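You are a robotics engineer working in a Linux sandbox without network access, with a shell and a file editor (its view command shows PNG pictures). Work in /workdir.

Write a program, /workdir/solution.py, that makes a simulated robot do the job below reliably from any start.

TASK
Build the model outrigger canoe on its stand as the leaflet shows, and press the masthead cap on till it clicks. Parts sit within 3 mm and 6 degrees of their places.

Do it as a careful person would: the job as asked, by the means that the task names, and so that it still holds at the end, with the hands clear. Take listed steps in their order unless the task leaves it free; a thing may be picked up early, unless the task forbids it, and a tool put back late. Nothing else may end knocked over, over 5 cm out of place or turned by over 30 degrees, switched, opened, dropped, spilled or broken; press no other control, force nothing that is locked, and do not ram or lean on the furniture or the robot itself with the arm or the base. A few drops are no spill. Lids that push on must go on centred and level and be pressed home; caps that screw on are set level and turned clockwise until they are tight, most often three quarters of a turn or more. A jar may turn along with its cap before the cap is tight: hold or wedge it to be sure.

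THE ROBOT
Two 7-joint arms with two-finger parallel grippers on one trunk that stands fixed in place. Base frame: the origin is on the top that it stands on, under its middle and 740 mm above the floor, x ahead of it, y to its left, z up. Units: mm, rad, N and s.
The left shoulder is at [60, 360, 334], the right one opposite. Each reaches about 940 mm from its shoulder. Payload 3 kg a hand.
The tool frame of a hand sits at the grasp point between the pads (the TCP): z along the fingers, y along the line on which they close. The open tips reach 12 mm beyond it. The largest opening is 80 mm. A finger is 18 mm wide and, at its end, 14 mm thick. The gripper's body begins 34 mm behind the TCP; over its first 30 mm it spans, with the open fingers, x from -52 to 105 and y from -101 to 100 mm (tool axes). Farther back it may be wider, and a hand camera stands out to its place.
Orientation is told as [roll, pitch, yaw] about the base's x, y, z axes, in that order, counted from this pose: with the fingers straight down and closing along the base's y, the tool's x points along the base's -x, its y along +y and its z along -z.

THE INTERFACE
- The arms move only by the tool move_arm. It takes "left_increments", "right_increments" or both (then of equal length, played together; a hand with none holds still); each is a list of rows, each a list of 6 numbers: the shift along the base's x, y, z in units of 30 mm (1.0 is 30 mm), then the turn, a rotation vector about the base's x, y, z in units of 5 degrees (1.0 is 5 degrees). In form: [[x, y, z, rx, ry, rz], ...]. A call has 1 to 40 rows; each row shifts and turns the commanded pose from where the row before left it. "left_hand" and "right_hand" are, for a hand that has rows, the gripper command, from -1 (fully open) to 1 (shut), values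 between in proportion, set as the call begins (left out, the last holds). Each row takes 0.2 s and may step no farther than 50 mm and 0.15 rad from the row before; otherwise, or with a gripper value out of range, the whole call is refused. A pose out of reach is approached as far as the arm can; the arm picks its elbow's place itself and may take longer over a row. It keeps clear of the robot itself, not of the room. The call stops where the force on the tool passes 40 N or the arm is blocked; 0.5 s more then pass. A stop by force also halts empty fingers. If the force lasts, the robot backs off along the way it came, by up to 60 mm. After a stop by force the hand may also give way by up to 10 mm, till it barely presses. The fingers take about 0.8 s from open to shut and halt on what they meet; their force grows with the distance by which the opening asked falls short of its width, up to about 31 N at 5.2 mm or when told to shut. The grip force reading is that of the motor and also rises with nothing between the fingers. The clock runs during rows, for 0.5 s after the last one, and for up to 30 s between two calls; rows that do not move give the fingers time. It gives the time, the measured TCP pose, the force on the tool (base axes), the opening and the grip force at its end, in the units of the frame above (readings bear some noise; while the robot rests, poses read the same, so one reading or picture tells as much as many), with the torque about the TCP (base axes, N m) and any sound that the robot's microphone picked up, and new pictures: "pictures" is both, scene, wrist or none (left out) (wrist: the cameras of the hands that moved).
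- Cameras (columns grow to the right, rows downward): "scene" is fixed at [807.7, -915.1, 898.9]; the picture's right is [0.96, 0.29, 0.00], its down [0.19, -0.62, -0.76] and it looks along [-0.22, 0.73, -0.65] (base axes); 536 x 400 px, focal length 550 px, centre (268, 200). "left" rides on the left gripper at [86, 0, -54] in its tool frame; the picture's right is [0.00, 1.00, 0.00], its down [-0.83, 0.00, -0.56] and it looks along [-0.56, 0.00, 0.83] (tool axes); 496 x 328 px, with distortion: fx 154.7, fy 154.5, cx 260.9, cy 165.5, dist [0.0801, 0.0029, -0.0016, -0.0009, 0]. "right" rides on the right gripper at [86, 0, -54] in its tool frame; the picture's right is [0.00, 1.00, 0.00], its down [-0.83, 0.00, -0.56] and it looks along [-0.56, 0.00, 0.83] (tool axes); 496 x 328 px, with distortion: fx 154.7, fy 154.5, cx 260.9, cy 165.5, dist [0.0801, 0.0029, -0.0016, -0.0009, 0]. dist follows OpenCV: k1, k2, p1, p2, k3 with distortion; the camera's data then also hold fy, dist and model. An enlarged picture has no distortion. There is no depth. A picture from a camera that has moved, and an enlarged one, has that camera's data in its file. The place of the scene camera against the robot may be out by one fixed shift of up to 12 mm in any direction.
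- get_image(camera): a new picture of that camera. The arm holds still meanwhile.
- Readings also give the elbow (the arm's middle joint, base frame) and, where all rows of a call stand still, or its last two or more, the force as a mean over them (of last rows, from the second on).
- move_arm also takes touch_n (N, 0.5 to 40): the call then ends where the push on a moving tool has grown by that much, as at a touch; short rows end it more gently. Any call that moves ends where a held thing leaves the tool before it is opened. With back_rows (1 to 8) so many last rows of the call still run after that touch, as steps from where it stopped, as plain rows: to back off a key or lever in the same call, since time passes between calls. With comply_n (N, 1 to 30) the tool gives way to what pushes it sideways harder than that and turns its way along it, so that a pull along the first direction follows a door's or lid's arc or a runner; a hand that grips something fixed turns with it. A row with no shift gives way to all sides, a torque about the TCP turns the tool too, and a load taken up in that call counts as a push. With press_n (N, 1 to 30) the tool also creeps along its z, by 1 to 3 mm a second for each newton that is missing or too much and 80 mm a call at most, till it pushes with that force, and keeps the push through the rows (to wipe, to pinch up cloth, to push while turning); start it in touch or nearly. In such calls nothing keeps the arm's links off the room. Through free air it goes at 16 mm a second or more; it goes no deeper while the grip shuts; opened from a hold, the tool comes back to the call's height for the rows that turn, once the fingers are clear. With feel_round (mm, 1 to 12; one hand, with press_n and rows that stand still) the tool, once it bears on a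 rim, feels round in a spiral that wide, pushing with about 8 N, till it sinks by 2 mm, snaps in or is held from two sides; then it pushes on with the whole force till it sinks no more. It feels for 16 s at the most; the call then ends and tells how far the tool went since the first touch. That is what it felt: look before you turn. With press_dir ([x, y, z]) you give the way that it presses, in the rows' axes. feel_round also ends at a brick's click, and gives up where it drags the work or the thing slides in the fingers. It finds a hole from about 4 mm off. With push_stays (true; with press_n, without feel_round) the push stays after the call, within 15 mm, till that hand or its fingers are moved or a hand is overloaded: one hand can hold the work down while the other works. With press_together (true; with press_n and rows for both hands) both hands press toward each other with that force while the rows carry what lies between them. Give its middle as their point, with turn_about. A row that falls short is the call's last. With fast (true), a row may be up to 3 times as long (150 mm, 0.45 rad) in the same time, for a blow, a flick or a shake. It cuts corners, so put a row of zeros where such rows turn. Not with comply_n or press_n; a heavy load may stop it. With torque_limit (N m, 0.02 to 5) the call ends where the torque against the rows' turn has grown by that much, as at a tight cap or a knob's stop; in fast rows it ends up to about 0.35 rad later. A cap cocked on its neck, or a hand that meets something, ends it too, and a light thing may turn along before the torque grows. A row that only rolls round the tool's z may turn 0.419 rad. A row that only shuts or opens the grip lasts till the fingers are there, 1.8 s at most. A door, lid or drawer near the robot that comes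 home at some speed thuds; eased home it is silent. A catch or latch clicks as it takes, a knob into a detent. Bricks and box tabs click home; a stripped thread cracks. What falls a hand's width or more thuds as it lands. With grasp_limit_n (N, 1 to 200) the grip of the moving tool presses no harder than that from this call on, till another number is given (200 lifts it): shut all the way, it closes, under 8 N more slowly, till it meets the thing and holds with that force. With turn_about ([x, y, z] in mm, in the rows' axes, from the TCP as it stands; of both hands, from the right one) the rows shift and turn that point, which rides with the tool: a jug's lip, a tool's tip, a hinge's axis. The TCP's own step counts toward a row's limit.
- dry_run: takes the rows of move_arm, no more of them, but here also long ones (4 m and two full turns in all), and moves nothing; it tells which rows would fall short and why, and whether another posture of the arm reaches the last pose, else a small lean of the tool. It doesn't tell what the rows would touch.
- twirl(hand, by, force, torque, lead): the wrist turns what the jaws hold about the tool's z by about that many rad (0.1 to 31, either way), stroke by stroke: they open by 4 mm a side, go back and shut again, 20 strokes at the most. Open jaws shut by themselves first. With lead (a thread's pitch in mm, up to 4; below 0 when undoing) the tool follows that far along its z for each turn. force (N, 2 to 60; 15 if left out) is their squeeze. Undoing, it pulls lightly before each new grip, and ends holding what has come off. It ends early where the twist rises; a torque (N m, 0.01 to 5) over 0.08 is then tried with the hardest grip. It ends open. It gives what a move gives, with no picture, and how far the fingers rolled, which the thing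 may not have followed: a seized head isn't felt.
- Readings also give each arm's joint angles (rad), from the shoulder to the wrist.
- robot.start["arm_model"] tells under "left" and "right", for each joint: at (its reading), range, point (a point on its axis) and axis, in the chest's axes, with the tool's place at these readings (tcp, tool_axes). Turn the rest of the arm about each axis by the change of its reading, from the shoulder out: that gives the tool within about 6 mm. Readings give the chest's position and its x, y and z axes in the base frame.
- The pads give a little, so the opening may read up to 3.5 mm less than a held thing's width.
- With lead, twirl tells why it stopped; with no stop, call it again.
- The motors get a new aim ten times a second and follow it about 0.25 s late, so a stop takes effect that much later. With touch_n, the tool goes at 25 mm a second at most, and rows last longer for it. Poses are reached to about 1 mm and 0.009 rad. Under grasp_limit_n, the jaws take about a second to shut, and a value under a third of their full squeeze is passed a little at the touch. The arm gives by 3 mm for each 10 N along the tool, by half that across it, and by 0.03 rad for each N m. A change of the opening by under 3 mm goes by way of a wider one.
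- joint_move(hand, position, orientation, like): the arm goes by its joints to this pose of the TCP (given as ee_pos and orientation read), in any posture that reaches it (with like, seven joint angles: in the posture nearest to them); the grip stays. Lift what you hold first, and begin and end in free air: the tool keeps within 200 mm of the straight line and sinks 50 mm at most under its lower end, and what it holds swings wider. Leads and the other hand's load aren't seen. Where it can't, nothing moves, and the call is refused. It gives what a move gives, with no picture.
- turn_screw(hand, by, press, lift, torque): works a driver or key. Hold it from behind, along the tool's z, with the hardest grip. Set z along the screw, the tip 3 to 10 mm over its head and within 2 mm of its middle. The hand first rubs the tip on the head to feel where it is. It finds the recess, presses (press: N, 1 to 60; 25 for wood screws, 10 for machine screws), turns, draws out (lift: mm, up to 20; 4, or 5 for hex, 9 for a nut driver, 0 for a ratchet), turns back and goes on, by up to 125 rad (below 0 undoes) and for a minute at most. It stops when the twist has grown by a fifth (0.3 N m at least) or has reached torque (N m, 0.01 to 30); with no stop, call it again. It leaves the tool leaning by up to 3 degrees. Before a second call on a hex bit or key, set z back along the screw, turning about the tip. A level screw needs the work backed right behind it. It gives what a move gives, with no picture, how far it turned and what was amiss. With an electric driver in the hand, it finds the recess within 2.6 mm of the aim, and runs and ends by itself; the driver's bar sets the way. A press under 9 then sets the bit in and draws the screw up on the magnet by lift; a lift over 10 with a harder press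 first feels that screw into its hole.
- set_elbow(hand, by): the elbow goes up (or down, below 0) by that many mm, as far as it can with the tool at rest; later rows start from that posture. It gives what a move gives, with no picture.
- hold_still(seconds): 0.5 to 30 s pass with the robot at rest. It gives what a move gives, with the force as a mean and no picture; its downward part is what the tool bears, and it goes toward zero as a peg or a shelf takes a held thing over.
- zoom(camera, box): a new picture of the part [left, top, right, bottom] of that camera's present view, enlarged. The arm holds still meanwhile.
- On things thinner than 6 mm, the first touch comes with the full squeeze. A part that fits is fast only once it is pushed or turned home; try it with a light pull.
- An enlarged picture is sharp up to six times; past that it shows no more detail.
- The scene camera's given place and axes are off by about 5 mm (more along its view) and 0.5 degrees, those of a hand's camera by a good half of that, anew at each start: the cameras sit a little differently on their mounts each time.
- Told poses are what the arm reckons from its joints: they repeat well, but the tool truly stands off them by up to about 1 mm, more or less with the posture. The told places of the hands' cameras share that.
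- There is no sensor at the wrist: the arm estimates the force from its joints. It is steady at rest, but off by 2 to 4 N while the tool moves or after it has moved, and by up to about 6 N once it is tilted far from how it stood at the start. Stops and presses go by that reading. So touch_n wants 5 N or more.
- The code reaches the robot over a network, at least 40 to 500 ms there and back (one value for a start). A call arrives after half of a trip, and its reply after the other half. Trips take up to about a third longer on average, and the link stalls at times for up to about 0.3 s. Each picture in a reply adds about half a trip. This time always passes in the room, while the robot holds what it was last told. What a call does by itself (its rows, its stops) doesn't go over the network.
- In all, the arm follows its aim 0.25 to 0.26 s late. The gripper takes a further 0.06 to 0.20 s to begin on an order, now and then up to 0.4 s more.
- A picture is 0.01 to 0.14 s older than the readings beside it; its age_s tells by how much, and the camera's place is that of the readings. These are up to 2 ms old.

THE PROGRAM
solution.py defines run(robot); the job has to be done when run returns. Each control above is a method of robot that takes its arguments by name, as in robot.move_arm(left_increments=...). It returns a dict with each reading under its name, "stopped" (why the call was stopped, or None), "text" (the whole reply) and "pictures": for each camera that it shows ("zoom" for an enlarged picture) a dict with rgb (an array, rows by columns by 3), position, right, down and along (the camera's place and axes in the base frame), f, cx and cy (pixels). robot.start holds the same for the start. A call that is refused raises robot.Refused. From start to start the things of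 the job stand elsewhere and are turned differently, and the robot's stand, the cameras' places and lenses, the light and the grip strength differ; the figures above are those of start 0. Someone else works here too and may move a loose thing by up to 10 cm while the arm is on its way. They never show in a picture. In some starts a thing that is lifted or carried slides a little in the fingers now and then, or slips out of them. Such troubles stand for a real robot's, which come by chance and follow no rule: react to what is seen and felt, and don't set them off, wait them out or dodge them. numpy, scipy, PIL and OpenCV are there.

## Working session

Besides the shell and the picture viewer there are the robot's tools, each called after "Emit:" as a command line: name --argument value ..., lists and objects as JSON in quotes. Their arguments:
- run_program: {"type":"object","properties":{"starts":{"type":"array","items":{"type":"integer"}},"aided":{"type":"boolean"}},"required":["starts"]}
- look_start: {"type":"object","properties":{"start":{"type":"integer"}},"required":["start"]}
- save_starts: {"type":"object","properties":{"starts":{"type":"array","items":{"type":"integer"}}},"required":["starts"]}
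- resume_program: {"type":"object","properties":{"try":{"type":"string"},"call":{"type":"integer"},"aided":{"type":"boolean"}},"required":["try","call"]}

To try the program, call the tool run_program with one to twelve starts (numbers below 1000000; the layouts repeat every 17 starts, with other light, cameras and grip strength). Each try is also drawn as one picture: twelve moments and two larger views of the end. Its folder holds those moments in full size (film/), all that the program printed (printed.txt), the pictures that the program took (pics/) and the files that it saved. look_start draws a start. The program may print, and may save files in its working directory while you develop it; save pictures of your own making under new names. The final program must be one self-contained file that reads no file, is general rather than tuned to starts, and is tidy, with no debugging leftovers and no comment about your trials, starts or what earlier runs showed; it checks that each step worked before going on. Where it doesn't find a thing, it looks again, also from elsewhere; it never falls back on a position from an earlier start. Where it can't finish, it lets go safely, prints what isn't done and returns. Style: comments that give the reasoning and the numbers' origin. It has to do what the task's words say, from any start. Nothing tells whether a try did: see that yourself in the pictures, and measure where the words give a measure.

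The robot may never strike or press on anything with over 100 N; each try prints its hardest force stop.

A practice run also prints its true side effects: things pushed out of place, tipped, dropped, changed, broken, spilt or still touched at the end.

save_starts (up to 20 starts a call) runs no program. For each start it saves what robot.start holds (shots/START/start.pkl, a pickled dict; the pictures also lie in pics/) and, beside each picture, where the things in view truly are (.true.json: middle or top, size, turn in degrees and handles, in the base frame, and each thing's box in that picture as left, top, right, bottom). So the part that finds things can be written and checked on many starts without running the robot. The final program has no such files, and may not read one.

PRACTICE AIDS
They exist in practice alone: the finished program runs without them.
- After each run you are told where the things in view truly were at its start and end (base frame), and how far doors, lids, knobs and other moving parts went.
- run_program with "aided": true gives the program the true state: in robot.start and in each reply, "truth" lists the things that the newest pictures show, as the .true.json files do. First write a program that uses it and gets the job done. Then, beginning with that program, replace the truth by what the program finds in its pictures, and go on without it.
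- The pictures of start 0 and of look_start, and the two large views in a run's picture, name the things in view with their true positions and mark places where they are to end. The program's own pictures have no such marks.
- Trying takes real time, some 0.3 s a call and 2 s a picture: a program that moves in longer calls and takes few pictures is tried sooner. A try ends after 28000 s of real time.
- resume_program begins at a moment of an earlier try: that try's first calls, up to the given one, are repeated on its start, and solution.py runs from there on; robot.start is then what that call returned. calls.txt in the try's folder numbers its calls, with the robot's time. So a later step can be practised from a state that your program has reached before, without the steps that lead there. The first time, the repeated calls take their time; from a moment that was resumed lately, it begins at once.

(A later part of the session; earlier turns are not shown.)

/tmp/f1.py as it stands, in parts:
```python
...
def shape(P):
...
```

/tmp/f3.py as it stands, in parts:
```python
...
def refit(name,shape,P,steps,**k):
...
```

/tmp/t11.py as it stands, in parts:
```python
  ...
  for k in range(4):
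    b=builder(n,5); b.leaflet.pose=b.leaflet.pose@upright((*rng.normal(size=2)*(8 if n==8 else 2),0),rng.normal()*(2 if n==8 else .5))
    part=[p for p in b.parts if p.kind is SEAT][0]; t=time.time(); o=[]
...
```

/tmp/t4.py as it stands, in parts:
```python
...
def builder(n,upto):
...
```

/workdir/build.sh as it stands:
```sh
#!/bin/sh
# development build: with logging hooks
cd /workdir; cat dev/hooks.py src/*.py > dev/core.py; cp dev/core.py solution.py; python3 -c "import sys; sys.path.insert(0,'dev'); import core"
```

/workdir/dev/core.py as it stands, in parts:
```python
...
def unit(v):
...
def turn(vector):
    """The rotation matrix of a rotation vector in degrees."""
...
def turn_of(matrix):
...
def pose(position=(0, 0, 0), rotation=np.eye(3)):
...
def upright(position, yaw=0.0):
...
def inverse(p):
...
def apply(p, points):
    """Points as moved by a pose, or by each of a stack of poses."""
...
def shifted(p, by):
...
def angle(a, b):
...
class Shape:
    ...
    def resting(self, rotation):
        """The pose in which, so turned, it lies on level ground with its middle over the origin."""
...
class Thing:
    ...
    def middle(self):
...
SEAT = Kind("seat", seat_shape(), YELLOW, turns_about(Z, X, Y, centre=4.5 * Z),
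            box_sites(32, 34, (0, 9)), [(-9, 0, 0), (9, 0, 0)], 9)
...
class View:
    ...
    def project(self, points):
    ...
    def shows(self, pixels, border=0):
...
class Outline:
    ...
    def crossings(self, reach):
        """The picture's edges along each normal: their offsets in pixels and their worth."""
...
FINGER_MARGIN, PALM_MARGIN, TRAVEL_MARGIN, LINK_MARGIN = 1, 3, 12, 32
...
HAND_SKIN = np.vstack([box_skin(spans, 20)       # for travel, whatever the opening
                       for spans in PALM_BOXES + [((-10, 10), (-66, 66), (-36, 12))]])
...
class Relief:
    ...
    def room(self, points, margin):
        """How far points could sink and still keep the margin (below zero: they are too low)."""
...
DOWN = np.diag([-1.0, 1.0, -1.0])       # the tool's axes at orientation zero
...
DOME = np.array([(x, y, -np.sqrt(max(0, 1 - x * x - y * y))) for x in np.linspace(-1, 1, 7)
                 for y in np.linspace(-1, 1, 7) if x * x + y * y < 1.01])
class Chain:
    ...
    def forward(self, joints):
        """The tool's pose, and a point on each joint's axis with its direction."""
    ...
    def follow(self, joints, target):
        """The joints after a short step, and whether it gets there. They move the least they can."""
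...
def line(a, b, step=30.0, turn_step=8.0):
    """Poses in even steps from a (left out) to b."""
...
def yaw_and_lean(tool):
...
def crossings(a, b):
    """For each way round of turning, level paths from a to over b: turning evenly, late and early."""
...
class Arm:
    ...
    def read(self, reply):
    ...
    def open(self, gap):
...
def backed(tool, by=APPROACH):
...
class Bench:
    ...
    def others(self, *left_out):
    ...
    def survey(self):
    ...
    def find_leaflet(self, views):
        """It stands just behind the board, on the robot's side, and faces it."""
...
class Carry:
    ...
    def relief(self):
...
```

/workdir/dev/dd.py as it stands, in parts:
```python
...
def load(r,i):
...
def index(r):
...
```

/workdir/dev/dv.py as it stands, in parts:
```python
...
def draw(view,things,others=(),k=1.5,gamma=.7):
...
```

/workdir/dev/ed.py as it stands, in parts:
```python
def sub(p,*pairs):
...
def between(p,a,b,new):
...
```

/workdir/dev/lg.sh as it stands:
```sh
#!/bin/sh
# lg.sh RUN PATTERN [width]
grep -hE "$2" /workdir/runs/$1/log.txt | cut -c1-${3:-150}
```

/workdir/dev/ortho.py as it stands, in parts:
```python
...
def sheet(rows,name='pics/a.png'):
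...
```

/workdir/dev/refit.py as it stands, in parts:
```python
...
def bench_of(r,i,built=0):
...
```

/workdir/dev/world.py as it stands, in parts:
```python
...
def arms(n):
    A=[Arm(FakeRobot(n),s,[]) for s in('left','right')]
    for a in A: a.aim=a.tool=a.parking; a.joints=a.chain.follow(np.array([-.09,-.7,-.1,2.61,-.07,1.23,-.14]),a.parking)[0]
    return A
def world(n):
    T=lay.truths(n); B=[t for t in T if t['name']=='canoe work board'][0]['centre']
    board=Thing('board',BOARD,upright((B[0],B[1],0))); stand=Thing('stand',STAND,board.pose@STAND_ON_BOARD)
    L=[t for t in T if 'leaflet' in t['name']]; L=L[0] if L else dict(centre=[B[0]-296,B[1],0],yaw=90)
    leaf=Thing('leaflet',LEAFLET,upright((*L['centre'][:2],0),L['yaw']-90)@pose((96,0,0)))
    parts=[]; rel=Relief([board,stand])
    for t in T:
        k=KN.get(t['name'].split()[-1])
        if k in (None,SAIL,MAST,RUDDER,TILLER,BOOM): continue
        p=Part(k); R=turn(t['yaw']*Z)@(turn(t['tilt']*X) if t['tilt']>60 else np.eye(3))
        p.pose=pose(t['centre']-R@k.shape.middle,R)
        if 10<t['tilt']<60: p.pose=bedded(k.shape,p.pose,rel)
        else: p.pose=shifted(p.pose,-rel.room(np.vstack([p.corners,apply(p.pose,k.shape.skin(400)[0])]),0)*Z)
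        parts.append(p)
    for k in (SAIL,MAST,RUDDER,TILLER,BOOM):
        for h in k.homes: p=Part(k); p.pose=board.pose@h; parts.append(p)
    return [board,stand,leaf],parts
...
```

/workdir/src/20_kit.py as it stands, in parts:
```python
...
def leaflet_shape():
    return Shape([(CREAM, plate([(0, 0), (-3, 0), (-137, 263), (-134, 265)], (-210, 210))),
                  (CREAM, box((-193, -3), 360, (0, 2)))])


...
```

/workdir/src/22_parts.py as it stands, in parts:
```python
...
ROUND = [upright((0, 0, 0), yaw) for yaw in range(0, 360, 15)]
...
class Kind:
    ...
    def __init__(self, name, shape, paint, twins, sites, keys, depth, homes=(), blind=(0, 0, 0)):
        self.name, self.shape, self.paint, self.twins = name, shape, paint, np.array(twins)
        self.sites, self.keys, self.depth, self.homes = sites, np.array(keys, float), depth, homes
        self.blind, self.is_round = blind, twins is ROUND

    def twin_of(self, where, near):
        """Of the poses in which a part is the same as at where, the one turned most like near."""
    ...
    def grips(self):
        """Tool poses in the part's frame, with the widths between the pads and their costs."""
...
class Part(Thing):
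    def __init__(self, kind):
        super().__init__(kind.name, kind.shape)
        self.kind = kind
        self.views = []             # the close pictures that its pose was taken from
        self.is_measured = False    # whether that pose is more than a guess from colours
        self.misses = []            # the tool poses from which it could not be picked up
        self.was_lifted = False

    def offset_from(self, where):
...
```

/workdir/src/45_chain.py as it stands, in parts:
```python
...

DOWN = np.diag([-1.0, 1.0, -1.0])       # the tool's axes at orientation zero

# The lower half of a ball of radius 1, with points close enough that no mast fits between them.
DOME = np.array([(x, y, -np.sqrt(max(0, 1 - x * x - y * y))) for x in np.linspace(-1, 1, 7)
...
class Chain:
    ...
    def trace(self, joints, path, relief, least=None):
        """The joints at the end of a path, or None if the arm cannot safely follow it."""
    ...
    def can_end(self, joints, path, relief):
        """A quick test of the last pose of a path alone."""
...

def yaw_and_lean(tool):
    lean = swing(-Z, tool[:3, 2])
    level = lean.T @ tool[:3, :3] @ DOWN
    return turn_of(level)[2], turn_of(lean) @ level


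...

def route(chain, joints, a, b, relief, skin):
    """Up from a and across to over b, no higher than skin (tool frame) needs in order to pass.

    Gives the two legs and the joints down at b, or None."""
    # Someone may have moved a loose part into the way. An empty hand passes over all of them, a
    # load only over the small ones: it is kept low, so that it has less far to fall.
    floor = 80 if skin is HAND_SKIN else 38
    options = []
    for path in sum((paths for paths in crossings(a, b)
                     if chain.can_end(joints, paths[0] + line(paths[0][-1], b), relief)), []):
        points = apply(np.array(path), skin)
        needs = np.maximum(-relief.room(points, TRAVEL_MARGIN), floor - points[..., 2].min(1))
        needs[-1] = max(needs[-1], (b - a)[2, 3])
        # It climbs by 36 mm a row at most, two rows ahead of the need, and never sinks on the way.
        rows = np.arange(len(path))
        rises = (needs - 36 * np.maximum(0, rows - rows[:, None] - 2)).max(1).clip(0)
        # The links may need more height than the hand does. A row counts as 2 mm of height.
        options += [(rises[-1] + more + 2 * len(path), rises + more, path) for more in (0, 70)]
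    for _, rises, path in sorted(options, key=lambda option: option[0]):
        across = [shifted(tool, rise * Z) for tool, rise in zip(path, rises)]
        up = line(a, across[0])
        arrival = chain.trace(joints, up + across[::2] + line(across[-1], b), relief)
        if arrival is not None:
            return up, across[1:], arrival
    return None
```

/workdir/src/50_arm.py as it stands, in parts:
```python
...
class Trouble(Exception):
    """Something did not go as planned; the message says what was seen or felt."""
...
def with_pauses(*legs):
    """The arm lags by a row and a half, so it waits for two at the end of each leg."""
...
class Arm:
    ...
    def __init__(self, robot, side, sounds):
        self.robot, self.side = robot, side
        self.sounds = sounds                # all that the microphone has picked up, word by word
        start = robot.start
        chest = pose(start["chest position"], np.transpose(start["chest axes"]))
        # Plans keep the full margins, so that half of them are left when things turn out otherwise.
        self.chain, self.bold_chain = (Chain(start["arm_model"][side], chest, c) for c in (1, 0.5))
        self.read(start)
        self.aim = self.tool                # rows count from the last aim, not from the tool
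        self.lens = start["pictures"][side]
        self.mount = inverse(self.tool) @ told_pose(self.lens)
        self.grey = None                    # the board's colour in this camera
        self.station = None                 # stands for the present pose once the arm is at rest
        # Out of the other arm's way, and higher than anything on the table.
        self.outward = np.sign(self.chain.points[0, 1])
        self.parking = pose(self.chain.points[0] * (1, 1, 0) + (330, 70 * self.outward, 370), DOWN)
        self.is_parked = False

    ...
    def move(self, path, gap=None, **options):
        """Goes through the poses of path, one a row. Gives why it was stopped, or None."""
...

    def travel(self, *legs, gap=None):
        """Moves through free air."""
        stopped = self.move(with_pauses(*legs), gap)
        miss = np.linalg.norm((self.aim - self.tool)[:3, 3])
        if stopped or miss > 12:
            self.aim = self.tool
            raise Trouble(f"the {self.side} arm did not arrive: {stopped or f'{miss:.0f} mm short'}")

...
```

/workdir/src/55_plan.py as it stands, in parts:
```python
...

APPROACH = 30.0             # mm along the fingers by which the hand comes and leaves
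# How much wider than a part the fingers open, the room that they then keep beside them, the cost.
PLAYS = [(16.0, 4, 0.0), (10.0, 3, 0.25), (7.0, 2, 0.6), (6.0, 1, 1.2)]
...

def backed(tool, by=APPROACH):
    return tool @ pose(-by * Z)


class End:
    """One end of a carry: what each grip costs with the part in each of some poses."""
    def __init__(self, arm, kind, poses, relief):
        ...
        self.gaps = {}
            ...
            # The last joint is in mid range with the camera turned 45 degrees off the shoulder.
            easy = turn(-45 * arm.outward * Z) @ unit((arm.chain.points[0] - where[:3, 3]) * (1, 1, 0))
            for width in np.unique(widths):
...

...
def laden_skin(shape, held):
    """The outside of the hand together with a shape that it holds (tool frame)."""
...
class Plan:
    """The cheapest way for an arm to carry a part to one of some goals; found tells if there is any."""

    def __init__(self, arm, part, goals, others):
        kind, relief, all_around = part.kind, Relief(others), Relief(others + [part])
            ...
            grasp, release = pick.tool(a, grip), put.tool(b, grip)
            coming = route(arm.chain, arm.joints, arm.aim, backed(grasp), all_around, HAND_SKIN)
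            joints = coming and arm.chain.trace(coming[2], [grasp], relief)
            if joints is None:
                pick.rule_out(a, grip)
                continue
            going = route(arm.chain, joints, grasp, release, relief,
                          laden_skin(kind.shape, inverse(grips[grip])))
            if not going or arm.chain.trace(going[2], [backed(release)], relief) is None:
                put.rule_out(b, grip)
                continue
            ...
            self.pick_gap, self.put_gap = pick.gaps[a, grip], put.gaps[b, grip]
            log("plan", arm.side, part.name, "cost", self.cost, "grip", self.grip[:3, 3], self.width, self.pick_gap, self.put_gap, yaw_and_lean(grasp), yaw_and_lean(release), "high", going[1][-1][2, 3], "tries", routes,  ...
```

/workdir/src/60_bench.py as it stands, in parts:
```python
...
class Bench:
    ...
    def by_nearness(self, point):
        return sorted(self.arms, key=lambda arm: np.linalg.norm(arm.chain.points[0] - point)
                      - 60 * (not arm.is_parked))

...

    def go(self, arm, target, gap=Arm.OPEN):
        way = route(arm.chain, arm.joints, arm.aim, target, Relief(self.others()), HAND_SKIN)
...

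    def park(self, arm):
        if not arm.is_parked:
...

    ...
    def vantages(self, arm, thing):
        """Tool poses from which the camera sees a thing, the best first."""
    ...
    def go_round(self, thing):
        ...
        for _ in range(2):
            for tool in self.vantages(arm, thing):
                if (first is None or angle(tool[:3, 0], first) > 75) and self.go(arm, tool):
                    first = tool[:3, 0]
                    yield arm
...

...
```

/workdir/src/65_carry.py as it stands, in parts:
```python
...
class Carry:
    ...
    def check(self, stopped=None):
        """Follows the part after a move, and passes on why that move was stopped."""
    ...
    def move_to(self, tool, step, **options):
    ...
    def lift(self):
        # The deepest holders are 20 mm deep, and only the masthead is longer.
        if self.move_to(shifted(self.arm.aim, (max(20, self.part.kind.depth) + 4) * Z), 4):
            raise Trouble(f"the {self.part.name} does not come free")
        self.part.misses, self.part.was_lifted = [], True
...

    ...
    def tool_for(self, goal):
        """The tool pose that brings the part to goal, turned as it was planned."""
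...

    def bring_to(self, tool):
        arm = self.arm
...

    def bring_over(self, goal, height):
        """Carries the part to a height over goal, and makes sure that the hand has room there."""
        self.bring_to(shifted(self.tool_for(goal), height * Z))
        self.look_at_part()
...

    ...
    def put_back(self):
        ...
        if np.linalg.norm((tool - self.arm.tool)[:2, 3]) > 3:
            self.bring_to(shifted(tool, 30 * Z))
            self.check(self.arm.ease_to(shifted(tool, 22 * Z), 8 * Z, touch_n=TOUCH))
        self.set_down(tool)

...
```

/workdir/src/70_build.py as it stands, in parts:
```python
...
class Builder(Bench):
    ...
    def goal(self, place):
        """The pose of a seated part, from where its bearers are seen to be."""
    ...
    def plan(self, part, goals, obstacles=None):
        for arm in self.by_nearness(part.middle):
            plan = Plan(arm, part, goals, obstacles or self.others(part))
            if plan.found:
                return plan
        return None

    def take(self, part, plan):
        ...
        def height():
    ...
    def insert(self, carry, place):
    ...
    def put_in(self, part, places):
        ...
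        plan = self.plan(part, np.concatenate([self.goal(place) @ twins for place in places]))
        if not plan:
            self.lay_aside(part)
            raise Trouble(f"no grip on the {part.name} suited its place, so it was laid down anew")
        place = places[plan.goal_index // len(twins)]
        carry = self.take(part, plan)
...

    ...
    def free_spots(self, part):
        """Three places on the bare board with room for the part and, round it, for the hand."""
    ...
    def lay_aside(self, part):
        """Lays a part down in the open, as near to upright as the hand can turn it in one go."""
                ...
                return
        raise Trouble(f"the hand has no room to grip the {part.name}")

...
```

```bash
cd /workdir && grep -l "leaflet" /tmp/*.py; cat dev/refit.py; cat dev/sv.py | head -40; python3 - <<'E'
import pickle,glob
for r in ('012_start8','017_start25'):
    print(r,[f.split('/')[-1] for f in glob.glob(f'/workdir/runs/{r}/*') if not f.split('/')[-1].startswith('d0')])
E
```

```text
/tmp/core_old.py
/tmp/t11.py
/tmp/t12.py
/tmp/t4.py
/tmp/t6.py
exec(open('/workdir/dev/dd.py').read().split("if sys.argv[0]")[0])
def soft(things,views,others,w=1.0):
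    tot=0;n=0
    for v in views:
        o=Outline(v,things,[t for t in others if t not in things],900)
        if len(o.points)<5: continue
        off,wo=o.crossings(5)
        s=(np.minimum(wo/0.4,1)*np.exp(-.5*(off/w)**2)).max(1)
        k=np.where(o.sure,1,.3); tot+=(s*k).sum(); n+=k.sum()
    return tot/n
def descend(P,steps,score,rounds=3):
    best=score(P); print('start',best)
    for r in range(rounds):
        for k,st in steps.items():
            st=st/(1.6**r)
            for d in (st,-st):
                moved=False
                while True:
                    Q=dict(P); Q[k]=P[k]+d; s=score(Q)
                    if s>best+1e-4: best=s;P=Q;moved=True
                    else: break
                if moved: break
        print(r,round(best,3),{k:round(v,2) for k,v in P.items()},flush=True)
    return P
def bench_of(r,i,built=0):
    t,T,V,_=load(r,i); n=int(r.split('start')[1])%17; b=Builder(FakeRobot(n)); b.arms=arms(n); b.board,b.stand,b.leaflet=T[:3]; b.parts=T[3:]
    for pl in b.places[:built]: pl.part=min([q for q in b.parts if q.kind is pl.kind and q not in b.model()],key=lambda q:q.offset_from(b.goal(pl)))
    return b,t,V
exec(open('/workdir/dev/dv.py').read())
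import hooks, lay
def _plog(*a): print(*[hooks._f(x) for x in a])
core.log=_plog
def unpack(d): return View(d,d['pose'],d['grey'],[Thing('f',fingers_shape(round(g)),p) for g,p in d['hands']]+[Thing(n,{k.name:k for k in KINDS}[n].shape,p) for n,p in d.get('load',[])],d['station'])
def survey(n):
    d=pickle.load(open(sorted(glob.glob(f'/workdir/runs/*_start{n}/survey.pkl'))[-1],'rb'))
    return [unpack(v) for v in d['views']],Thing('board',BOARD,d['stand']@inverse(STAND_ON_BOARD)),Thing('stand',STAND,d['stand']),d
KINDS=[HULL,SAIL,MAST,FLOAT,FLOAT,BOOM,BOOM,RUDDER,TILLER,BLOCK,SEAT,CAP]
012_start8 ['log.txt', 'film', 'calls.txt', 'solution.py', 'survey.pkl', 'printed.txt', 'pics', 'film.png']
017_start25 ['log.txt', 'film', 'calls.txt', 'solution.py', 'printed.txt', 'pics', 'film.png']
```

```bash
cd /workdir && cat /tmp/t6.py; cat dev/dd.py | head -30; dev/lg.sh 017_start25 'leaflet|inspect seat' 140 | head -5
```

```text
exec(open('/tmp/t4.py').read().split("if __name__")[0])
ims=[]
for n,upto,kind in ((6,5,SEAT),(12,5,SEAT),(7,11,CAP)):
    b=builder(n,upto); part=[p for p in b.loose() if p.kind is kind][0]; rel=Relief(b.others(part)); al=Relief(b.others())
    print(n,part.middle,'leaflet',b.leaflet.pose[:3,3],turn_of(b.leaflet.pose[:3,:3]))
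    for arm in b.by_nearness(part.middle)[:2 if kind is CAP else 1]:
        e=End(arm,kind,kind.squared(part.pose)@kind.twins,rel); idx=np.argwhere(np.isfinite(e.costs)); print(arm.side,'sieve',len(idx))
        idx=idx[np.argsort(e.costs[np.isfinite(e.costs)]+kind.grips[2][idx[:,1]])]; seen={}
        for a,g in idx[:6000]:
            t=e.tool(a,g); key=tuple(t[:3,:3].round(2).ravel())
            if key in seen or fouls(kind,g): continue
            e.examine(a,g)
            if np.isfinite(e.costs[a,g]):
                r=route(arm.chain,arm.joints,arm.aim,backed(t),al,HAND_SKIN); y,l=yaw_and_lean(t)
                seen[key]=f'{y:.0f}/{l[1]:.0f}'+('+' if r and arm.chain.trace(r[2],[t],rel) is not None else '')
                if len(seen)>45: break
        print(' '.join(seen.values()))
    h=al.heights; c=(part.middle[:2]-Relief.CORNER).astype(int); ims.append(cv2.applyColorMap(np.uint8(np.sqrt(h[c[0]-200:c[0]+200,c[1]-200:c[1]+200].clip(0,300)/300)*255),cv2.COLORMAP_JET)[...,::-1].copy())
sheet([ims],'/workdir/pics/a.png')
exec(open('/workdir/dev/world.py').read())
BY={k.name:k for k in KN.values()}; SHP={'board':BOARD,'stand':STAND,'leaflet':LEAFLET}
def rundir(r): return sorted(glob.glob(f'/workdir/runs/*{r}'))[-1]
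def load(r,i):
    d=pickle.load(open(f'{rundir(r)}/d{i:03d}.pkl','rb')); T=[]
    for n,p in d['things']:
        t=Part(BY[n]) if n in BY else Thing(n,SHP[n]); t.pose=p; T.append(t)
    return T[d['which']],T,[unpack(v) for v in d['views']],d['tag']
def index(r):
    o=[]
    for f in sorted(glob.glob(rundir(r)+'/d*.pkl')):
        d=pickle.load(open(f,'rb')); o.append((int(f[-7:-4]),d['tag'],d['things'][d['which']][0]))
    return o
def show(r,ids,k=1.0,cols=3,all=False):
    ims=[]
    for i in ids:
        t,T,V,tag=load(r,i)
        for v in V:
            im=draw(v,T if all else [t],T,k); cv2.putText(im,f'{i} {tag} {t.name}',(3,12),0,.45,(255,255,255)); ims.append(im)
    sheet([ims[i:i+cols] for i in range(0,len(ims),cols)],'/workdir/pics/a.png')
if sys.argv[0].endswith('dd.py'):
    r=sys.argv[1]
    if len(sys.argv)==2: print(' '.join(f'{i}:{t}:{n}' for i,t,n in index(r)))
    else: show(r,[int(x) for x in sys.argv[2:] if x!='all'],all='all' in sys.argv)
leaflet (210.6 -33.4 132.5) (-0.01 -0.00 -176.4) 0.81
inspect seat 0.97 (273.2 -267.5 5.70) (-0.01 -0.00 1.00) (-0.55 -0.65 130.6)
inspect seat 0.93 (273.0 -267.8 5.04) (-0.01 -0.01 1.00) (-0.36 -1.12 130.5)
inspect seat 0.96 (272.9 -267.4 5.44) (-0.01 -0.01 1.00) (-0.39 -0.89 130.5)
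inspect seat 0.95 (272.9 -267.6 5.12) (-0.01 -0.00 1.00) (-0.47 -0.34 130.7)
```

```bash
cd /workdir && cat > /tmp/l1.py <<'E'
exec(open('/workdir/dev/refit.py').read())
core.dump=lambda *a:None
I=index('017_start25'); k=[i for i,t,n in I if t=='leaflet'][0]
b,t,V=bench_of('017_start25',k)
for i,tag,n in I:
    if n=='seat' and tag=='inspect': V+=load('017_start25',i)[2]; break
W=survey(8)[0]; print(len(V),len(W))
b.find_leaflet(V+W[:2]); print(b.leaflet.pose[:3,3],turn_of(b.leaflet.pose[:3,:3]))
ims=[draw(v,[b.leaflet],b.others(),1.0) for v in (V+W[:2])[:9]]
sheet([ims[i:i+3] for i in range(0,len(ims),3)],'/workdir/pics/a.png')
E
python3 /tmp/l1.py
```

```text
Traceback (most recent call last):
  File "/tmp/l1.py", line 3, in <module>
    I=index('017_start25'); k=[i for i,t,n in I if t=='leaflet'][0]
                              ~~~~~~~~~~~~~~~~~~~~~~~~~~~~~~~~~~^^^
IndexError: list index out of range
```

```bash
cd /workdir && cat > /tmp/l1.py <<'E'
exec(open('/workdir/dev/refit.py').read())
core.dump=lambda *a:None
I=index('017_start25'); k=[i for i,t,n in I if n=='seat'][0]
b,t,V=bench_of('017_start25',k)
W=survey(8)[0]; print(len(V),len(W))
W=[v for v in W if v.shows(v.project(b.leaflet.middle[None]+[60,0,-100])[0]).any() or v.f<300]; print(len(W))
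b.find_leaflet(W); print(b.leaflet.pose[:3,3],turn_of(b.leaflet.pose[:3,:3]))
ims=[draw(v,[b.leaflet],b.others(),1.0) for v in W[:6]]
sheet([ims[i:i+3] for i in range(0,len(ims),3)],'/workdir/pics/a.png')
E
python3 /tmp/l1.py; grep -l "find_leaflet\|LEAFLET" /tmp/*.py dev/*.py
```

```text
2 18
5
leaflet (205.4 -7.64 132.5) (0.04 -0.06 4.29) [0.53 0.53 0.65 0.66 0.66 0.66 0.69 0.70 0.70 0.71 0.75 0.75 0.75 0.76]
[301.81  -0.32   0.15] [ 0.04 -0.06  4.29]
/tmp/core_old.py
/tmp/l1.py
dev/core.py
dev/dd.py
dev/world.py
```

View /workdir/pics/a.png

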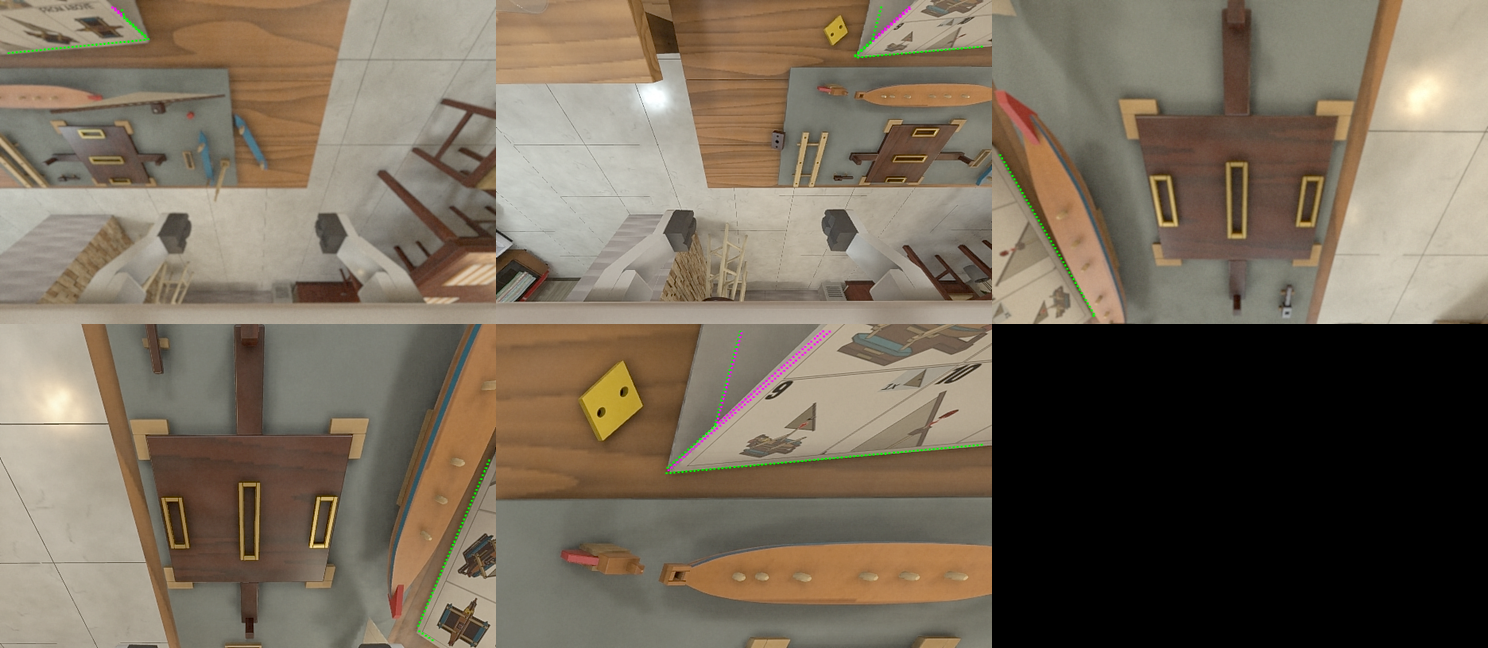

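```bash
cd /workdir && sed -i 's/(CREAM, box((-193, -3), 360, (0, 2)))/(CREAM, box((-193, -3), 420, (0, 2)))/' src/20_kit.py && ./build.sh && python3 /tmp/l1.py | tail -2 && sed -i "s/L=L\[0\] if L else dict(centre=\[B\[0\]-296,B\[1\],0\],yaw=90)/L=L[0] if L else dict(centre=[205.4,-7.6,0],yaw=94.3) if n==8 else dict(centre=[B[0]-296,B[1],0],yaw=90)/" dev/world.py && sed -i 's/(8 if n==8 else 2)/2/; s/(2 if n==8 else .5)/.5/' /tmp/t11.py && python3 /tmp/t11.py 8 && sed -i 's/for n,upto,kind in (.*):$/for n,upto,kind in ((8,5,SEAT),(6,5,SEAT),(12,5,SEAT)):/' /tmp/t6.py && python3 /tmp/t6.py; cat /tmp/t9.py
```

```text
leaflet (205.8 -5.61 132.5) (0.04 -0.05 4.04) [0.56 0.56 0.66 0.67 0.70 0.70 0.72 0.72 0.73 0.73 0.73 0.73 0.74 0.75]
[302.17   1.3    0.12] [ 0.04 -0.05  4.04]
8 None | aside None | None | aside None 15
8 None | aside None | None | aside None 15
8 None | aside None | None | aside None 13
8 None | aside None | None | aside None 12
8 [ 273.  -267.     4.5] leaflet [301.13  -0.4    0.  ] [0.  0.  4.3]
right sieve 203
131/0 131/-7 131/-15 131/7 88/-30 -92/38 -92/45 88/-22
6 [ 336.  -347.     4.5] leaflet [344.87 -79.98   0.  ] [0. 0. 3.]
right sieve 415
150/0 150/-8 150/8 150/-15 -30/30+
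12 [ 322.  -286.     4.5] leaflet [344.94  15.65   0.  ] [ 0.  0. -2.]
right sieve 912
123/7 33/-15 123/15 123/0 -147/15 33/-8 33/-22 123/23 -147/22 -147/7 33/-30 80/0 -14/0 -147/30 80/-15 -14/8 -14/-8 166/-0 80/-8 80/8 -100/0 166/8 166/-8 -147/38 -14/15 -14/23+ 80/-23 166/-23+ 166/-15 -100/15 80/-30 -100/8 -100/-8+ -147/45 -100/23 -100/30 -100/38 -100/45
exec(open('/tmp/t4.py').read().split("if __name__")[0])
def why(chain,joints,path,relief):
    for i,tool in enumerate(path):
        j,ok=chain.follow(joints,tool)
        if not ok: return f'ik@{i}/{len(path)}'
        if chain.spare(j)<0: return f'limit j{np.minimum(j-chain.limits[0],chain.limits[1]-j).argmin()+1}@{i}/{len(path)}'
        u=chain.underside(j)
        if relief.room(u,TRAVEL_MARGIN)<0:
            k=(u[:,2]-relief.under(u,TRAVEL_MARGIN)).argmin(); return f'link{k//(4*len(DOME))}@{i}/{len(path)} {u[k].round()}'
        joints=j
    return 'ok '+str(joints.round(2))
def tryit(arm,t,al): return [why(arm.chain,arm.joints,p[0]+line(p[0][-1],backed(t))+[t],al) for p in crossings(arm.aim,backed(t))]
if __name__=='__main__':
  b=builder(7,11); part=b.loose()[0]; R=Relief(b.others(part))
  for y,l in ((180,0),(180,15),(180,-15),(180,-22),(180,-30),(0,38),(0,45)):
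    t=pose((688,-48,15),turn(y*Z)@turn(l*Y)@DOWN); P=apply(t,PALM_SKIN); k=(P[:,2]-R.under(P,3)).argmin()
    print(y,l,R.room(P,3).round(),PALM_SKIN[k].round(),P[k].round(),R.room(apply(t,finger_skin(21)),1).round(1),[tryit(a,t,R) for a in b.arms])
```

```bash
cd /workdir && cat > /tmp/t9.py <<'E'
exec(open('/tmp/t4.py').read().split("if __name__")[0])
def links(chain,j):
    tool,points,axes=chain.forward(j); elbow,wrist=points[3],points[4]; back=axes[4]*np.sign(axes[4]@(elbow-wrist))
    L=[(points[1],elbow,70),(wrist+384*back,wrist+190*back,58),(wrist+150*back,wrist,56),(wrist+150*back+70*axes[5],wrist+80*axes[5],50),(*apply(tool,[-140*Z,-250*Z]),47)]
    return [np.vstack([c+r*DOME for c in np.linspace(a,b,4)]) for a,b,r in L]
def clear(chain,j,relief): return [next((m for m in range(40,0,-4) if relief.room(p,m)>=0),0) for p in links(chain,j)]
def why(chain,joints,path,relief):
    for i,tool in enumerate(path): joints,ok=chain.follow(joints,tool)
    s=np.minimum(joints-chain.limits[0],chain.limits[1]-joints)
    return f'{"" if ok else "IK "}j{s.argmin()+1}:{s.min():.2f} {clear(chain,joints,relief)} {joints.round(2)}'
def tryit(arm,t,al): return [why(arm.chain,arm.joints,p[0]+line(p[0][-1],backed(t))+[t],al) for p in crossings(arm.aim,backed(t))]
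if __name__=='__main__':
  b=builder(8,5); part=[p for p in b.parts if p.kind is SEAT][0]; R=Relief(b.others(part)); print(b.arms[1].chain.limits)
  for y,l in ((131,0),(131,-15),(131,7),(88,-30),(-92,38),(-92,45)):
    t=pose((273,-267,13),turn(y*Z)@turn(l*Y)@DOWN)
    for a in b.arms: print(y,l,a.side,tryit(a,t,R)[0])
E
python3 /tmp/t9.py
```

```text
[[-2.74 -1.61 -2.74  0.12 -2.74 -0.46 -3.53]
 [ 2.74  1.61  2.74  3.02  2.74  3.    1.96]]
131 0 left j7:-0.99 [40, 40, 0, 0, 16] [-1.12 -1.18  2.2   1.63  1.13  0.97  2.95]
131 0 right j4:-0.09 [40, 40, 36, 4, 16] [ 0.68  0.32 -0.38  3.11 -0.42 -0.29 -1.56]
131 -15 left j7:-1.07 [40, 16, 0, 0, 36] [-1.26 -1.26  2.18  1.38  1.06  1.33  3.02]
131 -15 right j4:-0.06 [40, 40, 28, 0, 36] [ 2.58 -0.35 -2.37  3.07  0.25 -0.06 -2.34]
131 7 left j7:-0.94 [40, 40, 0, 0, 0] [-1.07 -1.16  2.22  1.71  1.2   0.8   2.9 ]
131 7 right j4:0.14 [40, 40, 40, 40, 0] [-0.23  0.3   0.35  2.88 -1.99  0.22 -0.19]
88 -30 left j7:-0.65 [32, 12, 0, 12, 40] [-1.46 -1.29  2.43  1.03  0.51  1.52  2.61]
88 -30 right j4:-0.11 [40, 40, 40, 16, 40] [ 2.   -0.76 -2.23  3.13  0.22 -0.35 -2.08]
-92 38 left j2:0.19 [0, 0, 0, 32, 40] [ 1.37  1.42 -0.18  0.56 -0.02  1.8  -0.32]
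-92 38 right j4:0.08 [40, 40, 40, 40, 40] [-0.08  0.27  0.22  2.93  1.82  0.62 -0.11]
-92 45 left IK j2:-0.04 [0, 0, 0, 20, 40] [ 1.34  1.65 -0.23  0.15  0.    2.08 -0.34]
-92 45 right j4:0.09 [40, 40, 40, 40, 40] [-0.1   0.31  0.13  2.93  1.72  0.76 -0.13]
```

```bash
cd /workdir && cat > /tmp/t13.py <<'E'
exec(open('/tmp/t9.py').read().split("\nif __name__")[0])
b=builder(8,5); part=[p for p in b.parts if p.kind is SEAT][0]; R=Relief(b.others(part)); a=b.arms[1]
for y,l in ((131,0),(131,7),(131,-7),(-92,38),(-92,45)):
    t=pose((273,-267,13),turn(y*Z)@turn(l*Y)@DOWN)
    for p in crossings(a.aim,backed(t))[0]:
        j=a.joints; o=[]
        for q in p: j,ok=a.chain.follow(j,q)
        for q in line(p[-1],backed(t))+[t]:
            j,ok=a.chain.follow(j,q); o.append(f'{q[2,3]:.0f}:{j[3]:.2f}')
        print(y,l,' '.join(o[::-2]),j.round(2),clear(a.chain,j,R))
E
python3 /tmp/t13.py; grep -n "inspect seat" -B1 -A3 runs/017_start25/log.txt | grep -v guess | head; python3 - <<'E'
exec(open('/workdir/dev/refit.py').read())
I=index('017_start25')
for i,t,n in I:
    if n=='seat' and t=='inspect':
        print(i,[(v.hands[0].pose[:3,3].round(),round(yaw_and_lean(v.hands[0].pose)[0])) for v in load('017_start25',i)[2]])
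E
```

```text
131 0 13:3.11 73:3.20 132:3.24 192:3.20 251:3.10 311:2.97 [ 0.68  0.32 -0.38  3.11 -0.42 -0.29 -1.56] [40, 40, 36, 4, 16]
131 0 13:3.09 73:3.19 132:3.23 192:3.19 251:3.09 311:2.96 [ 0.76  0.34 -0.5   3.09 -0.58 -0.3  -1.44] [40, 40, 40, 12, 16]
131 0 13:3.12 73:3.20 132:3.24 192:3.20 251:3.10 311:2.97 [ 0.59  0.31 -0.26  3.12 -0.28 -0.28 -1.67] [40, 40, 32, 0, 16]
131 7 13:2.88 73:3.15 132:3.25 192:3.22 251:3.12 311:2.99 [-0.23  0.3   0.35  2.88 -1.99  0.22 -0.19] [40, 40, 40, 40, 0]
131 7 13:2.86 73:3.14 132:3.25 192:3.21 251:3.12 311:2.98 [ 0.02  0.29  0.14  2.86 -2.03  0.16 -0.11] [40, 40, 40, 40, 0]
131 7 13:2.90 73:3.17 132:3.26 192:3.22 251:3.12 311:2.99 [-0.58  0.36  0.65  2.9  -1.95  0.33 -0.29] [40, 40, 40, 40, 0]
131 -7 13:3.10 73:3.19 132:3.21 192:3.16 251:3.07 311:2.94 [ 2.94 -0.32 -2.58  3.1   0.28 -0.19 -2.22] [40, 40, 16, 0, 28]
131 -7 13:3.10 73:3.19 132:3.20 192:3.16 251:3.07 311:2.94 [ 2.94 -0.32 -2.59  3.1   0.26 -0.19 -2.21] [40, 40, 16, 0, 28]
131 -7 13:3.10 73:3.19 132:3.21 192:3.17 251:3.07 311:2.94 [ 2.93 -0.32 -2.58  3.1   0.29 -0.19 -2.23] [40, 40, 12, 0, 28]
-92 38 13:2.93 64:3.07 120:3.19 176:3.23 231:3.19 287:3.10 342:2.98 [-0.08  0.27  0.22  2.93  1.82  0.62 -0.11] [40, 40, 40, 40, 40]
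-92 38 13:2.93 64:3.07 120:3.18 176:3.23 231:3.19 287:3.10 342:2.98 [-0.15  0.27  0.28  2.93  1.82  0.6  -0.11] [40, 40, 40, 40, 40]
-92 38 13:2.93 64:3.07 120:3.19 176:3.23 231:3.20 287:3.10 342:2.98 [-0.05  0.27  0.18  2.93  1.82  0.63 -0.11] [40, 40, 40, 40, 40]
-92 45 13:2.93 62:3.04 118:3.15 174:3.21 230:3.19 286:3.11 342:3.00 [-0.1   0.31  0.13  2.93  1.72  0.76 -0.13] [40, 40, 40, 40, 40]
-92 45 13:2.93 62:3.04 118:3.15 174:3.21 230:3.18 286:3.11 342:2.99 [-0.15  0.31  0.17  2.93  1.71  0.74 -0.13] [40, 40, 40, 40, 40]
-92 45 13:2.93 62:3.04 118:3.15 174:3.21 230:3.19 286:3.11 342:3.00 [-0.08  0.31  0.11  2.93  1.72  0.76 -0.13] [40, 40, 40, 40, 40]
210:inspect seat 0.97 (273.2 -267.5 5.70) (-0.01 -0.00 1.00) (-0.55 -0.65 130.6)
211-   # 44 inspect
212-TROUBLE the hand has no room to grip the seat
213-===== seat 504.10 cpu 33 rss 364
215:inspect seat 0.93 (273.0 -267.8 5.04) (-0.01 -0.01 1.00) (-0.36 -1.12 130.5)
216-   # 45 inspect
217-TROUBLE the hand has no room to grip the seat
218-stock sail 0.49
--
227:inspect seat 0.96 (272.9 -267.4 5.44) (-0.01 -0.01 1.00) (-0.39 -0.89 130.5)
44 [(array([ 304., -326.,  284.]), 120), (array([ 328., -239.,  284.]), -150)]
45 [(array([ 328., -236.,  274.]), -150)]
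46 [(array([ 305., -325.,  273.]), 120), (array([ 329., -237.,  272.]), -150)]
47 [(array([ 329., -237.,  272.]), -150), (array([ 305., -324.,  273.]), 120)]
48 [(array([ 305., -324.,  273.]), 120), (array([ 330., -237.,  272.]), -150)]
49 [(array([ 305., -325.,  273.]), 120), (array([ 329., -237.,  273.]), -150)]
50 [(array([ 330., -237.,  274.]), -150), (array([ 305., -324.,  274.]), 120)]
51 [(array([ 305., -324.,  274.]), 120), (array([ 330., -237.,  273.]), -150)]
```

```bash
cd /workdir && python3 - <<'E'
import sys; sys.path.insert(0,'dev')
from ed import *
sub('55_plan.py','''APPROACH = 30.0             # mm along the fingers by which the hand comes and leaves
''','',
'''def backed(tool, by=APPROACH):
    return tool @ pose(-by * Z)


''','')
sub('45_chain.py','''DOWN = np.diag([-1.0, 1.0, -1.0])       # the tool's axes at orientation zero
''','''DOWN = np.diag([-1.0, 1.0, -1.0])       # the tool's axes at orientation zero
APPROACH = 30.0                         # mm along the fingers by which the hand comes and leaves
''','''def yaw_and_lean(tool):''','''def backed(tool, by=APPROACH):
    return tool @ pose(-by * Z)


def yaw_and_lean(tool):''')
between('45_chain.py','def route(',None,'''def exits(chain, tool, relief, skin):
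    """The poses from which the way straight up may begin, for a hand that is at tool.

    Within 330 mm of its shoulder the arm may not fold enough for that, and has to slant out first."""
    yield tool
    outward = (tool[:3, 3] - chain.points[0]) * (1, 1, 0)
    if np.linalg.norm(outward) < 330:
        for far in (backed(tool, 220), shifted(tool, 120 * unit(outward) + 50 * Z)):
            if relief.room(apply(np.array(line(tool, far, 15)[1:]), skin), 2 * PALM_MARGIN).min() >= 0:
                yield far


# The legs that lead out and up, the level path, the legs that lead down and in, and the last joints.
Way = collections.namedtuple("Way", "up across down joints")


def route(chain, joints, a, b, relief, skin):
    """A way from a to b that goes no higher than skin (tool frame) needs in order to pass, or None."""
    # Someone may have moved a loose part into the way. An empty hand passes over all of them, a
    # load only over the small ones: it is kept low, so that it has less far to fall.
    floor = 80 if skin is HAND_SKIN else 38
    for start, end in itertools.product(exits(chain, a, relief, skin), exits(chain, b, relief, skin)):
        leaving, coming = [line(a, start, 20)] * (start is not a), [line(end, b, 20)] * (end is not b)
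        options = []
        for paths in crossings(start, end):
            if not chain.can_end(joints, sum(leaving, []) + paths[0] + line(paths[0][-1], b), relief):
                continue
            for path in paths:
                points = apply(np.array(path), skin)
                needs = np.maximum(-relief.room(points, TRAVEL_MARGIN), floor - points[..., 2].min(1))
                needs[-1] = max(needs[-1], (end - start)[2, 3])
                # It climbs by 36 mm a row at most, two rows ahead of the need, and never sinks.
                rows = np.arange(len(path))
                rises = (needs - 36 * np.maximum(0, rows - rows[:, None] - 2)).max(1).clip(0)
                # The links may need more height than the hand does. A row counts as 2 mm of height.
                options += [(rises[-1] + more + 2 * len(path), rises + more, path) for more in (0, 70)]
        for _, rises, path in sorted(options, key=lambda option: option[0]):
            across = [shifted(tool, rise * Z) for tool, rise in zip(path, rises)]
            up = leaving + [line(start, across[0], 25)] * bool(rises[0] > 0)
            down = [line(across[-1], end, 20)] + coming
            arrival = chain.trace(joints, sum(up + [across] + down, [])[1::2] + [b], relief)
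            if arrival is not None:
                return Way(up, across[1:], down, arrival)
    return None


''')
sub('50_arm.py','''        # Plans keep the full margins, so that half of them are left when things turn out otherwise.
        self.chain, self.bold_chain = (Chain(start["arm_model"][side], chest, c) for c in (1, 0.5))
''','''        # The full margins are given up, step by step, only where there is no way with them.
        self.chains = [Chain(start["arm_model"][side], chest, caution) for caution in (1, 0.6, 0.3)]
        self.shoulder = self.chains[0].points[0]
''','''        self.outward = np.sign(self.chain.points[0, 1])
        self.parking = pose(self.chain.points[0] * (1, 1, 0)''','''        self.outward = np.sign(self.shoulder[1])
        self.parking = pose(self.shoulder * (1, 1, 0)''',
'''    def travel(self, *legs, gap=None):''','''    def way_to(self, target, relief, skin, chains=None):
        ways = (route(chain, self.joints, self.aim, target, relief, skin) for chain in chains or self.chains)
        return next(filter(None, ways), None)

    def travel(self, *legs, gap=None):''')
sub('55_plan.py','(arm.chain.points[0] - where[:3, 3])','(arm.shoulder - where[:3, 3])',
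'def __init__(self, arm, part, goals, others):','def __init__(self, arm, chain, part, goals, others):',
'''            coming = route(arm.chain, arm.joints, arm.aim, backed(grasp), all_around, HAND_SKIN)
            joints = coming and arm.chain.trace(coming[2], [grasp], relief)
''','''            coming = route(chain, arm.joints, arm.aim, backed(grasp), all_around, HAND_SKIN)
            lifted = shifted(grasp, kind.lift * Z)
            joints = coming and chain.trace(coming.joints, [grasp, lifted], relief)
''','''            going = route(arm.chain, joints, grasp, release, relief,
                          laden_skin(kind.shape, inverse(grips[grip])))
            if not going or arm.chain.trace(going[2], [backed(release)], relief) is None:
''','''            going = route(chain, joints, lifted, release, relief, laden_skin(kind.shape, inverse(grips[grip])))
            if not going or chain.trace(going.joints, [backed(release)], relief) is None:
''','going[1][-1][2, 3]','going.across[-1][2, 3], "caution", chain.caution, "legs", len(coming.down), len(going.up)')
sub('22_parts.py','''        self.blind, self.is_round = blind, twins is ROUND
''','''        self.blind, self.is_round = blind, twins is ROUND
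        self.lift = max(20, depth) + 4      # frees it from its seat and from the deepest holder
''')
sub('65_carry.py','''        # The deepest holders are 20 mm deep, and only the masthead is longer.
        if self.move_to(shifted(self.arm.aim, (max(20, self.part.kind.depth) + 4) * Z), 4):
''','''        if self.move_to(shifted(self.arm.aim, self.part.kind.lift * Z), 4):
''')
between('65_carry.py','    def bring_to','    def bring_over','''    def travel(self, *legs):
        stopped = self.check(self.arm.move(with_pauses(*legs)))
        if stopped:
            raise Trouble(f"carrying the {self.part.name} was stopped: {stopped}")

    def cross_to(self, tool):
        """Goes all the way to a pose but for the legs that lead down to it, and gives those."""
        way = self.arm.way_to(tool, self.relief(), laden_skin(self.part.shape, self.held))
        if way is None:
            raise Trouble(f"there is no way to carry the {self.part.name}")
        self.travel(*way.up, way.across)
        return way.down

''')
sub('65_carry.py','self.bring_to(shifted(self.tool_for(goal), height * Z))','self.cross_to(shifted(self.tool_for(goal), height * Z))',
'''            self.bring_to(shifted(tool, 30 * Z))
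''','''            self.travel(*self.cross_to(shifted(tool, 30 * Z)))
''')
between('60_bench.py','    def go(self','    def park','''    def go(self, arm, target, gap=Arm.OPEN, chains=None):
        way = arm.way_to(target, Relief(self.others()), HAND_SKIN, chains)
        if way is None:
            return False
        for other in self.arms:
            if other is not arm:
                self.park(other)
        if way.up:
            arm.travel(*way.up)
        arm.travel(way.across, *way.down, gap=gap)
        return True

''')
sub('60_bench.py','arm.chain.points[0] - point','arm.shoulder - point',
'''            for tool in self.vantages(arm, thing):
                if (first is None or angle(tool[:3, 0], first) > 75) and self.go(arm, tool):
''','''            for chain, tool in itertools.product(arm.chains, self.vantages(arm, thing)):
                if (first is None or angle(tool[:3, 0], first) > 75) and self.go(arm, tool, chains=[chain]):
''')
sub('70_build.py','''        for arm in self.by_nearness(part.middle):
            plan = Plan(arm, part, goals, obstacles or self.others(part))
            if plan.found:
                return plan
        return None
''','''        """The last step in boldness is kept for when things turn out otherwise than planned."""
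        for boldness in range(2 if part.has_lacked_room else 1):
            for arm in self.by_nearness(part.middle):
                plan = Plan(arm, arm.chains[boldness], part, goals, obstacles or self.others(part))
                if plan.found:
                    return plan
        return None
''','''        if not plan:
            raise Trouble(f"the hand has no room to set''','''        if not plan:
            part.has_lacked_room = True
            raise Trouble(f"the hand has no room to set''',
'''        raise Trouble(f"the hand has no room to grip''','''        part.has_lacked_room = True
        raise Trouble(f"the hand has no room to grip''',
'''            self.lay_aside(part)
            raise Trouble(f"no grip''','''            self.lay_aside(part)
            part.has_lacked_room = True
            raise Trouble(f"no grip''')
sub('22_parts.py','''        self.was_lifted = False
''','''        self.was_lifted = self.has_lacked_room = False
''')
E
./build.sh; grep -n "\.chain\b\|bring_to\|bold_chain" src/*.py; sed -i 's/a\.chain\.follow/a.chains[0].follow/; s/    return A$/    for a in A: a.chain=a.chains[0]\n    return A/' dev/world.py
cat > /tmp/t11.py <<'E'
exec(open('/tmp/t4.py').read().split("if __name__")[0])
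L=[]; core.log=lambda *a:L.append(a)
rng=np.random.default_rng(0)
def aside(b,part):
    spots=[upright(sp,y) for sp in b.free_spots(part) for y in range(0,360,30)]
    for rest in part.kind.rests:
        q=b.plan(part,spots@part.shape.resting(rest))
        if q: return q
def d(pl):
    if not pl: return 'None'
    y,l=yaw_and_lean(pl.origin@pl.grip); a=L[-1]; k=[i for i,x in enumerate(a) if isinstance(x,str) and x=='caution'][0]
    return f'{pl.arm.side} {pl.cost:.1f} w{pl.width:.0f} yaw{y:.0f} lean{l[1]:.0f} {a[k+1]} legs{a[k+3:k+5]}'
for n in map(int,sys.argv[1:]):
  for k in range(4):
    b=builder(n,5); b.leaflet.pose=b.leaflet.pose@upright((*rng.normal(size=2)*2,0),rng.normal()*.5)
    part=[p for p in b.parts if p.kind is SEAT][0]; t=time.time(); part.has_lacked_room=True
    print(n,d(b.plan(part,b.goal(b.places[5])@SEAT.twins)),'| aside',d(aside(b,part)),round(time.time()-t),flush=True)
E
python3 /tmp/t11.py 8 6 12 15
```

```text
8 None | aside None 15
8 None | aside None 13
8 None | aside None 12
8 None | aside None 14
6 right 4.6 w46 yaw-30 lean30 1 legs(1, 1) | aside right 3.3 w46 yaw-30 lean30 1 legs(1, 1) 2
6 right 4.6 w46 yaw-30 lean30 1 legs(1, 1) | aside right 3.3 w46 yaw-30 lean30 1 legs(1, 1) 1
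6 right 4.6 w46 yaw-30 lean30 1 legs(1, 1) | aside right 3.3 w46 yaw-30 lean30 1 legs(1, 1) 1
6 right 4.6 w46 yaw-30 lean30 1 legs(1, 1) | aside right 3.3 w46 yaw-30 lean30 1 legs(1, 1) 1
12 right 3.5 w46 yaw-14 lean22 1 legs(1, 1) | aside right 2.7 w46 yaw-100 lean-8 1 legs(1, 1) 6
12 right 3.5 w46 yaw-14 lean22 1 legs(1, 1) | aside right 2.7 w46 yaw-100 lean-8 1 legs(1, 1) 5
12 right 3.5 w46 yaw-14 lean22 1 legs(1, 1) | aside right 2.7 w46 yaw-100 lean-8 1 legs(1, 1) 6
12 right 3.5 w46 yaw-14 lean22 1 legs(1, 1) | aside right 2.7 w46 yaw-100 lean-8 1 legs(1, 1) 6
15 right 1.1 w34 yaw94 lean-15 1 legs(2, 2) | aside right 1.1 w34 yaw94 lean-15 1 legs(2, 2) 3
15 right 1.1 w34 yaw94 lean-15 1 legs(2, 2) | aside right 1.1 w34 yaw94 lean-15 1 legs(2, 2) 2
15 right 1.1 w34 yaw94 lean-15 1 legs(2, 2) | aside right 1.1 w34 yaw94 lean-15 1 legs(2, 2) 2
15 right 1.1 w34 yaw94 lean-15 1 legs(2, 2) | aside right 1.1 w34 yaw94 lean-15 1 legs(2, 2) 3
```

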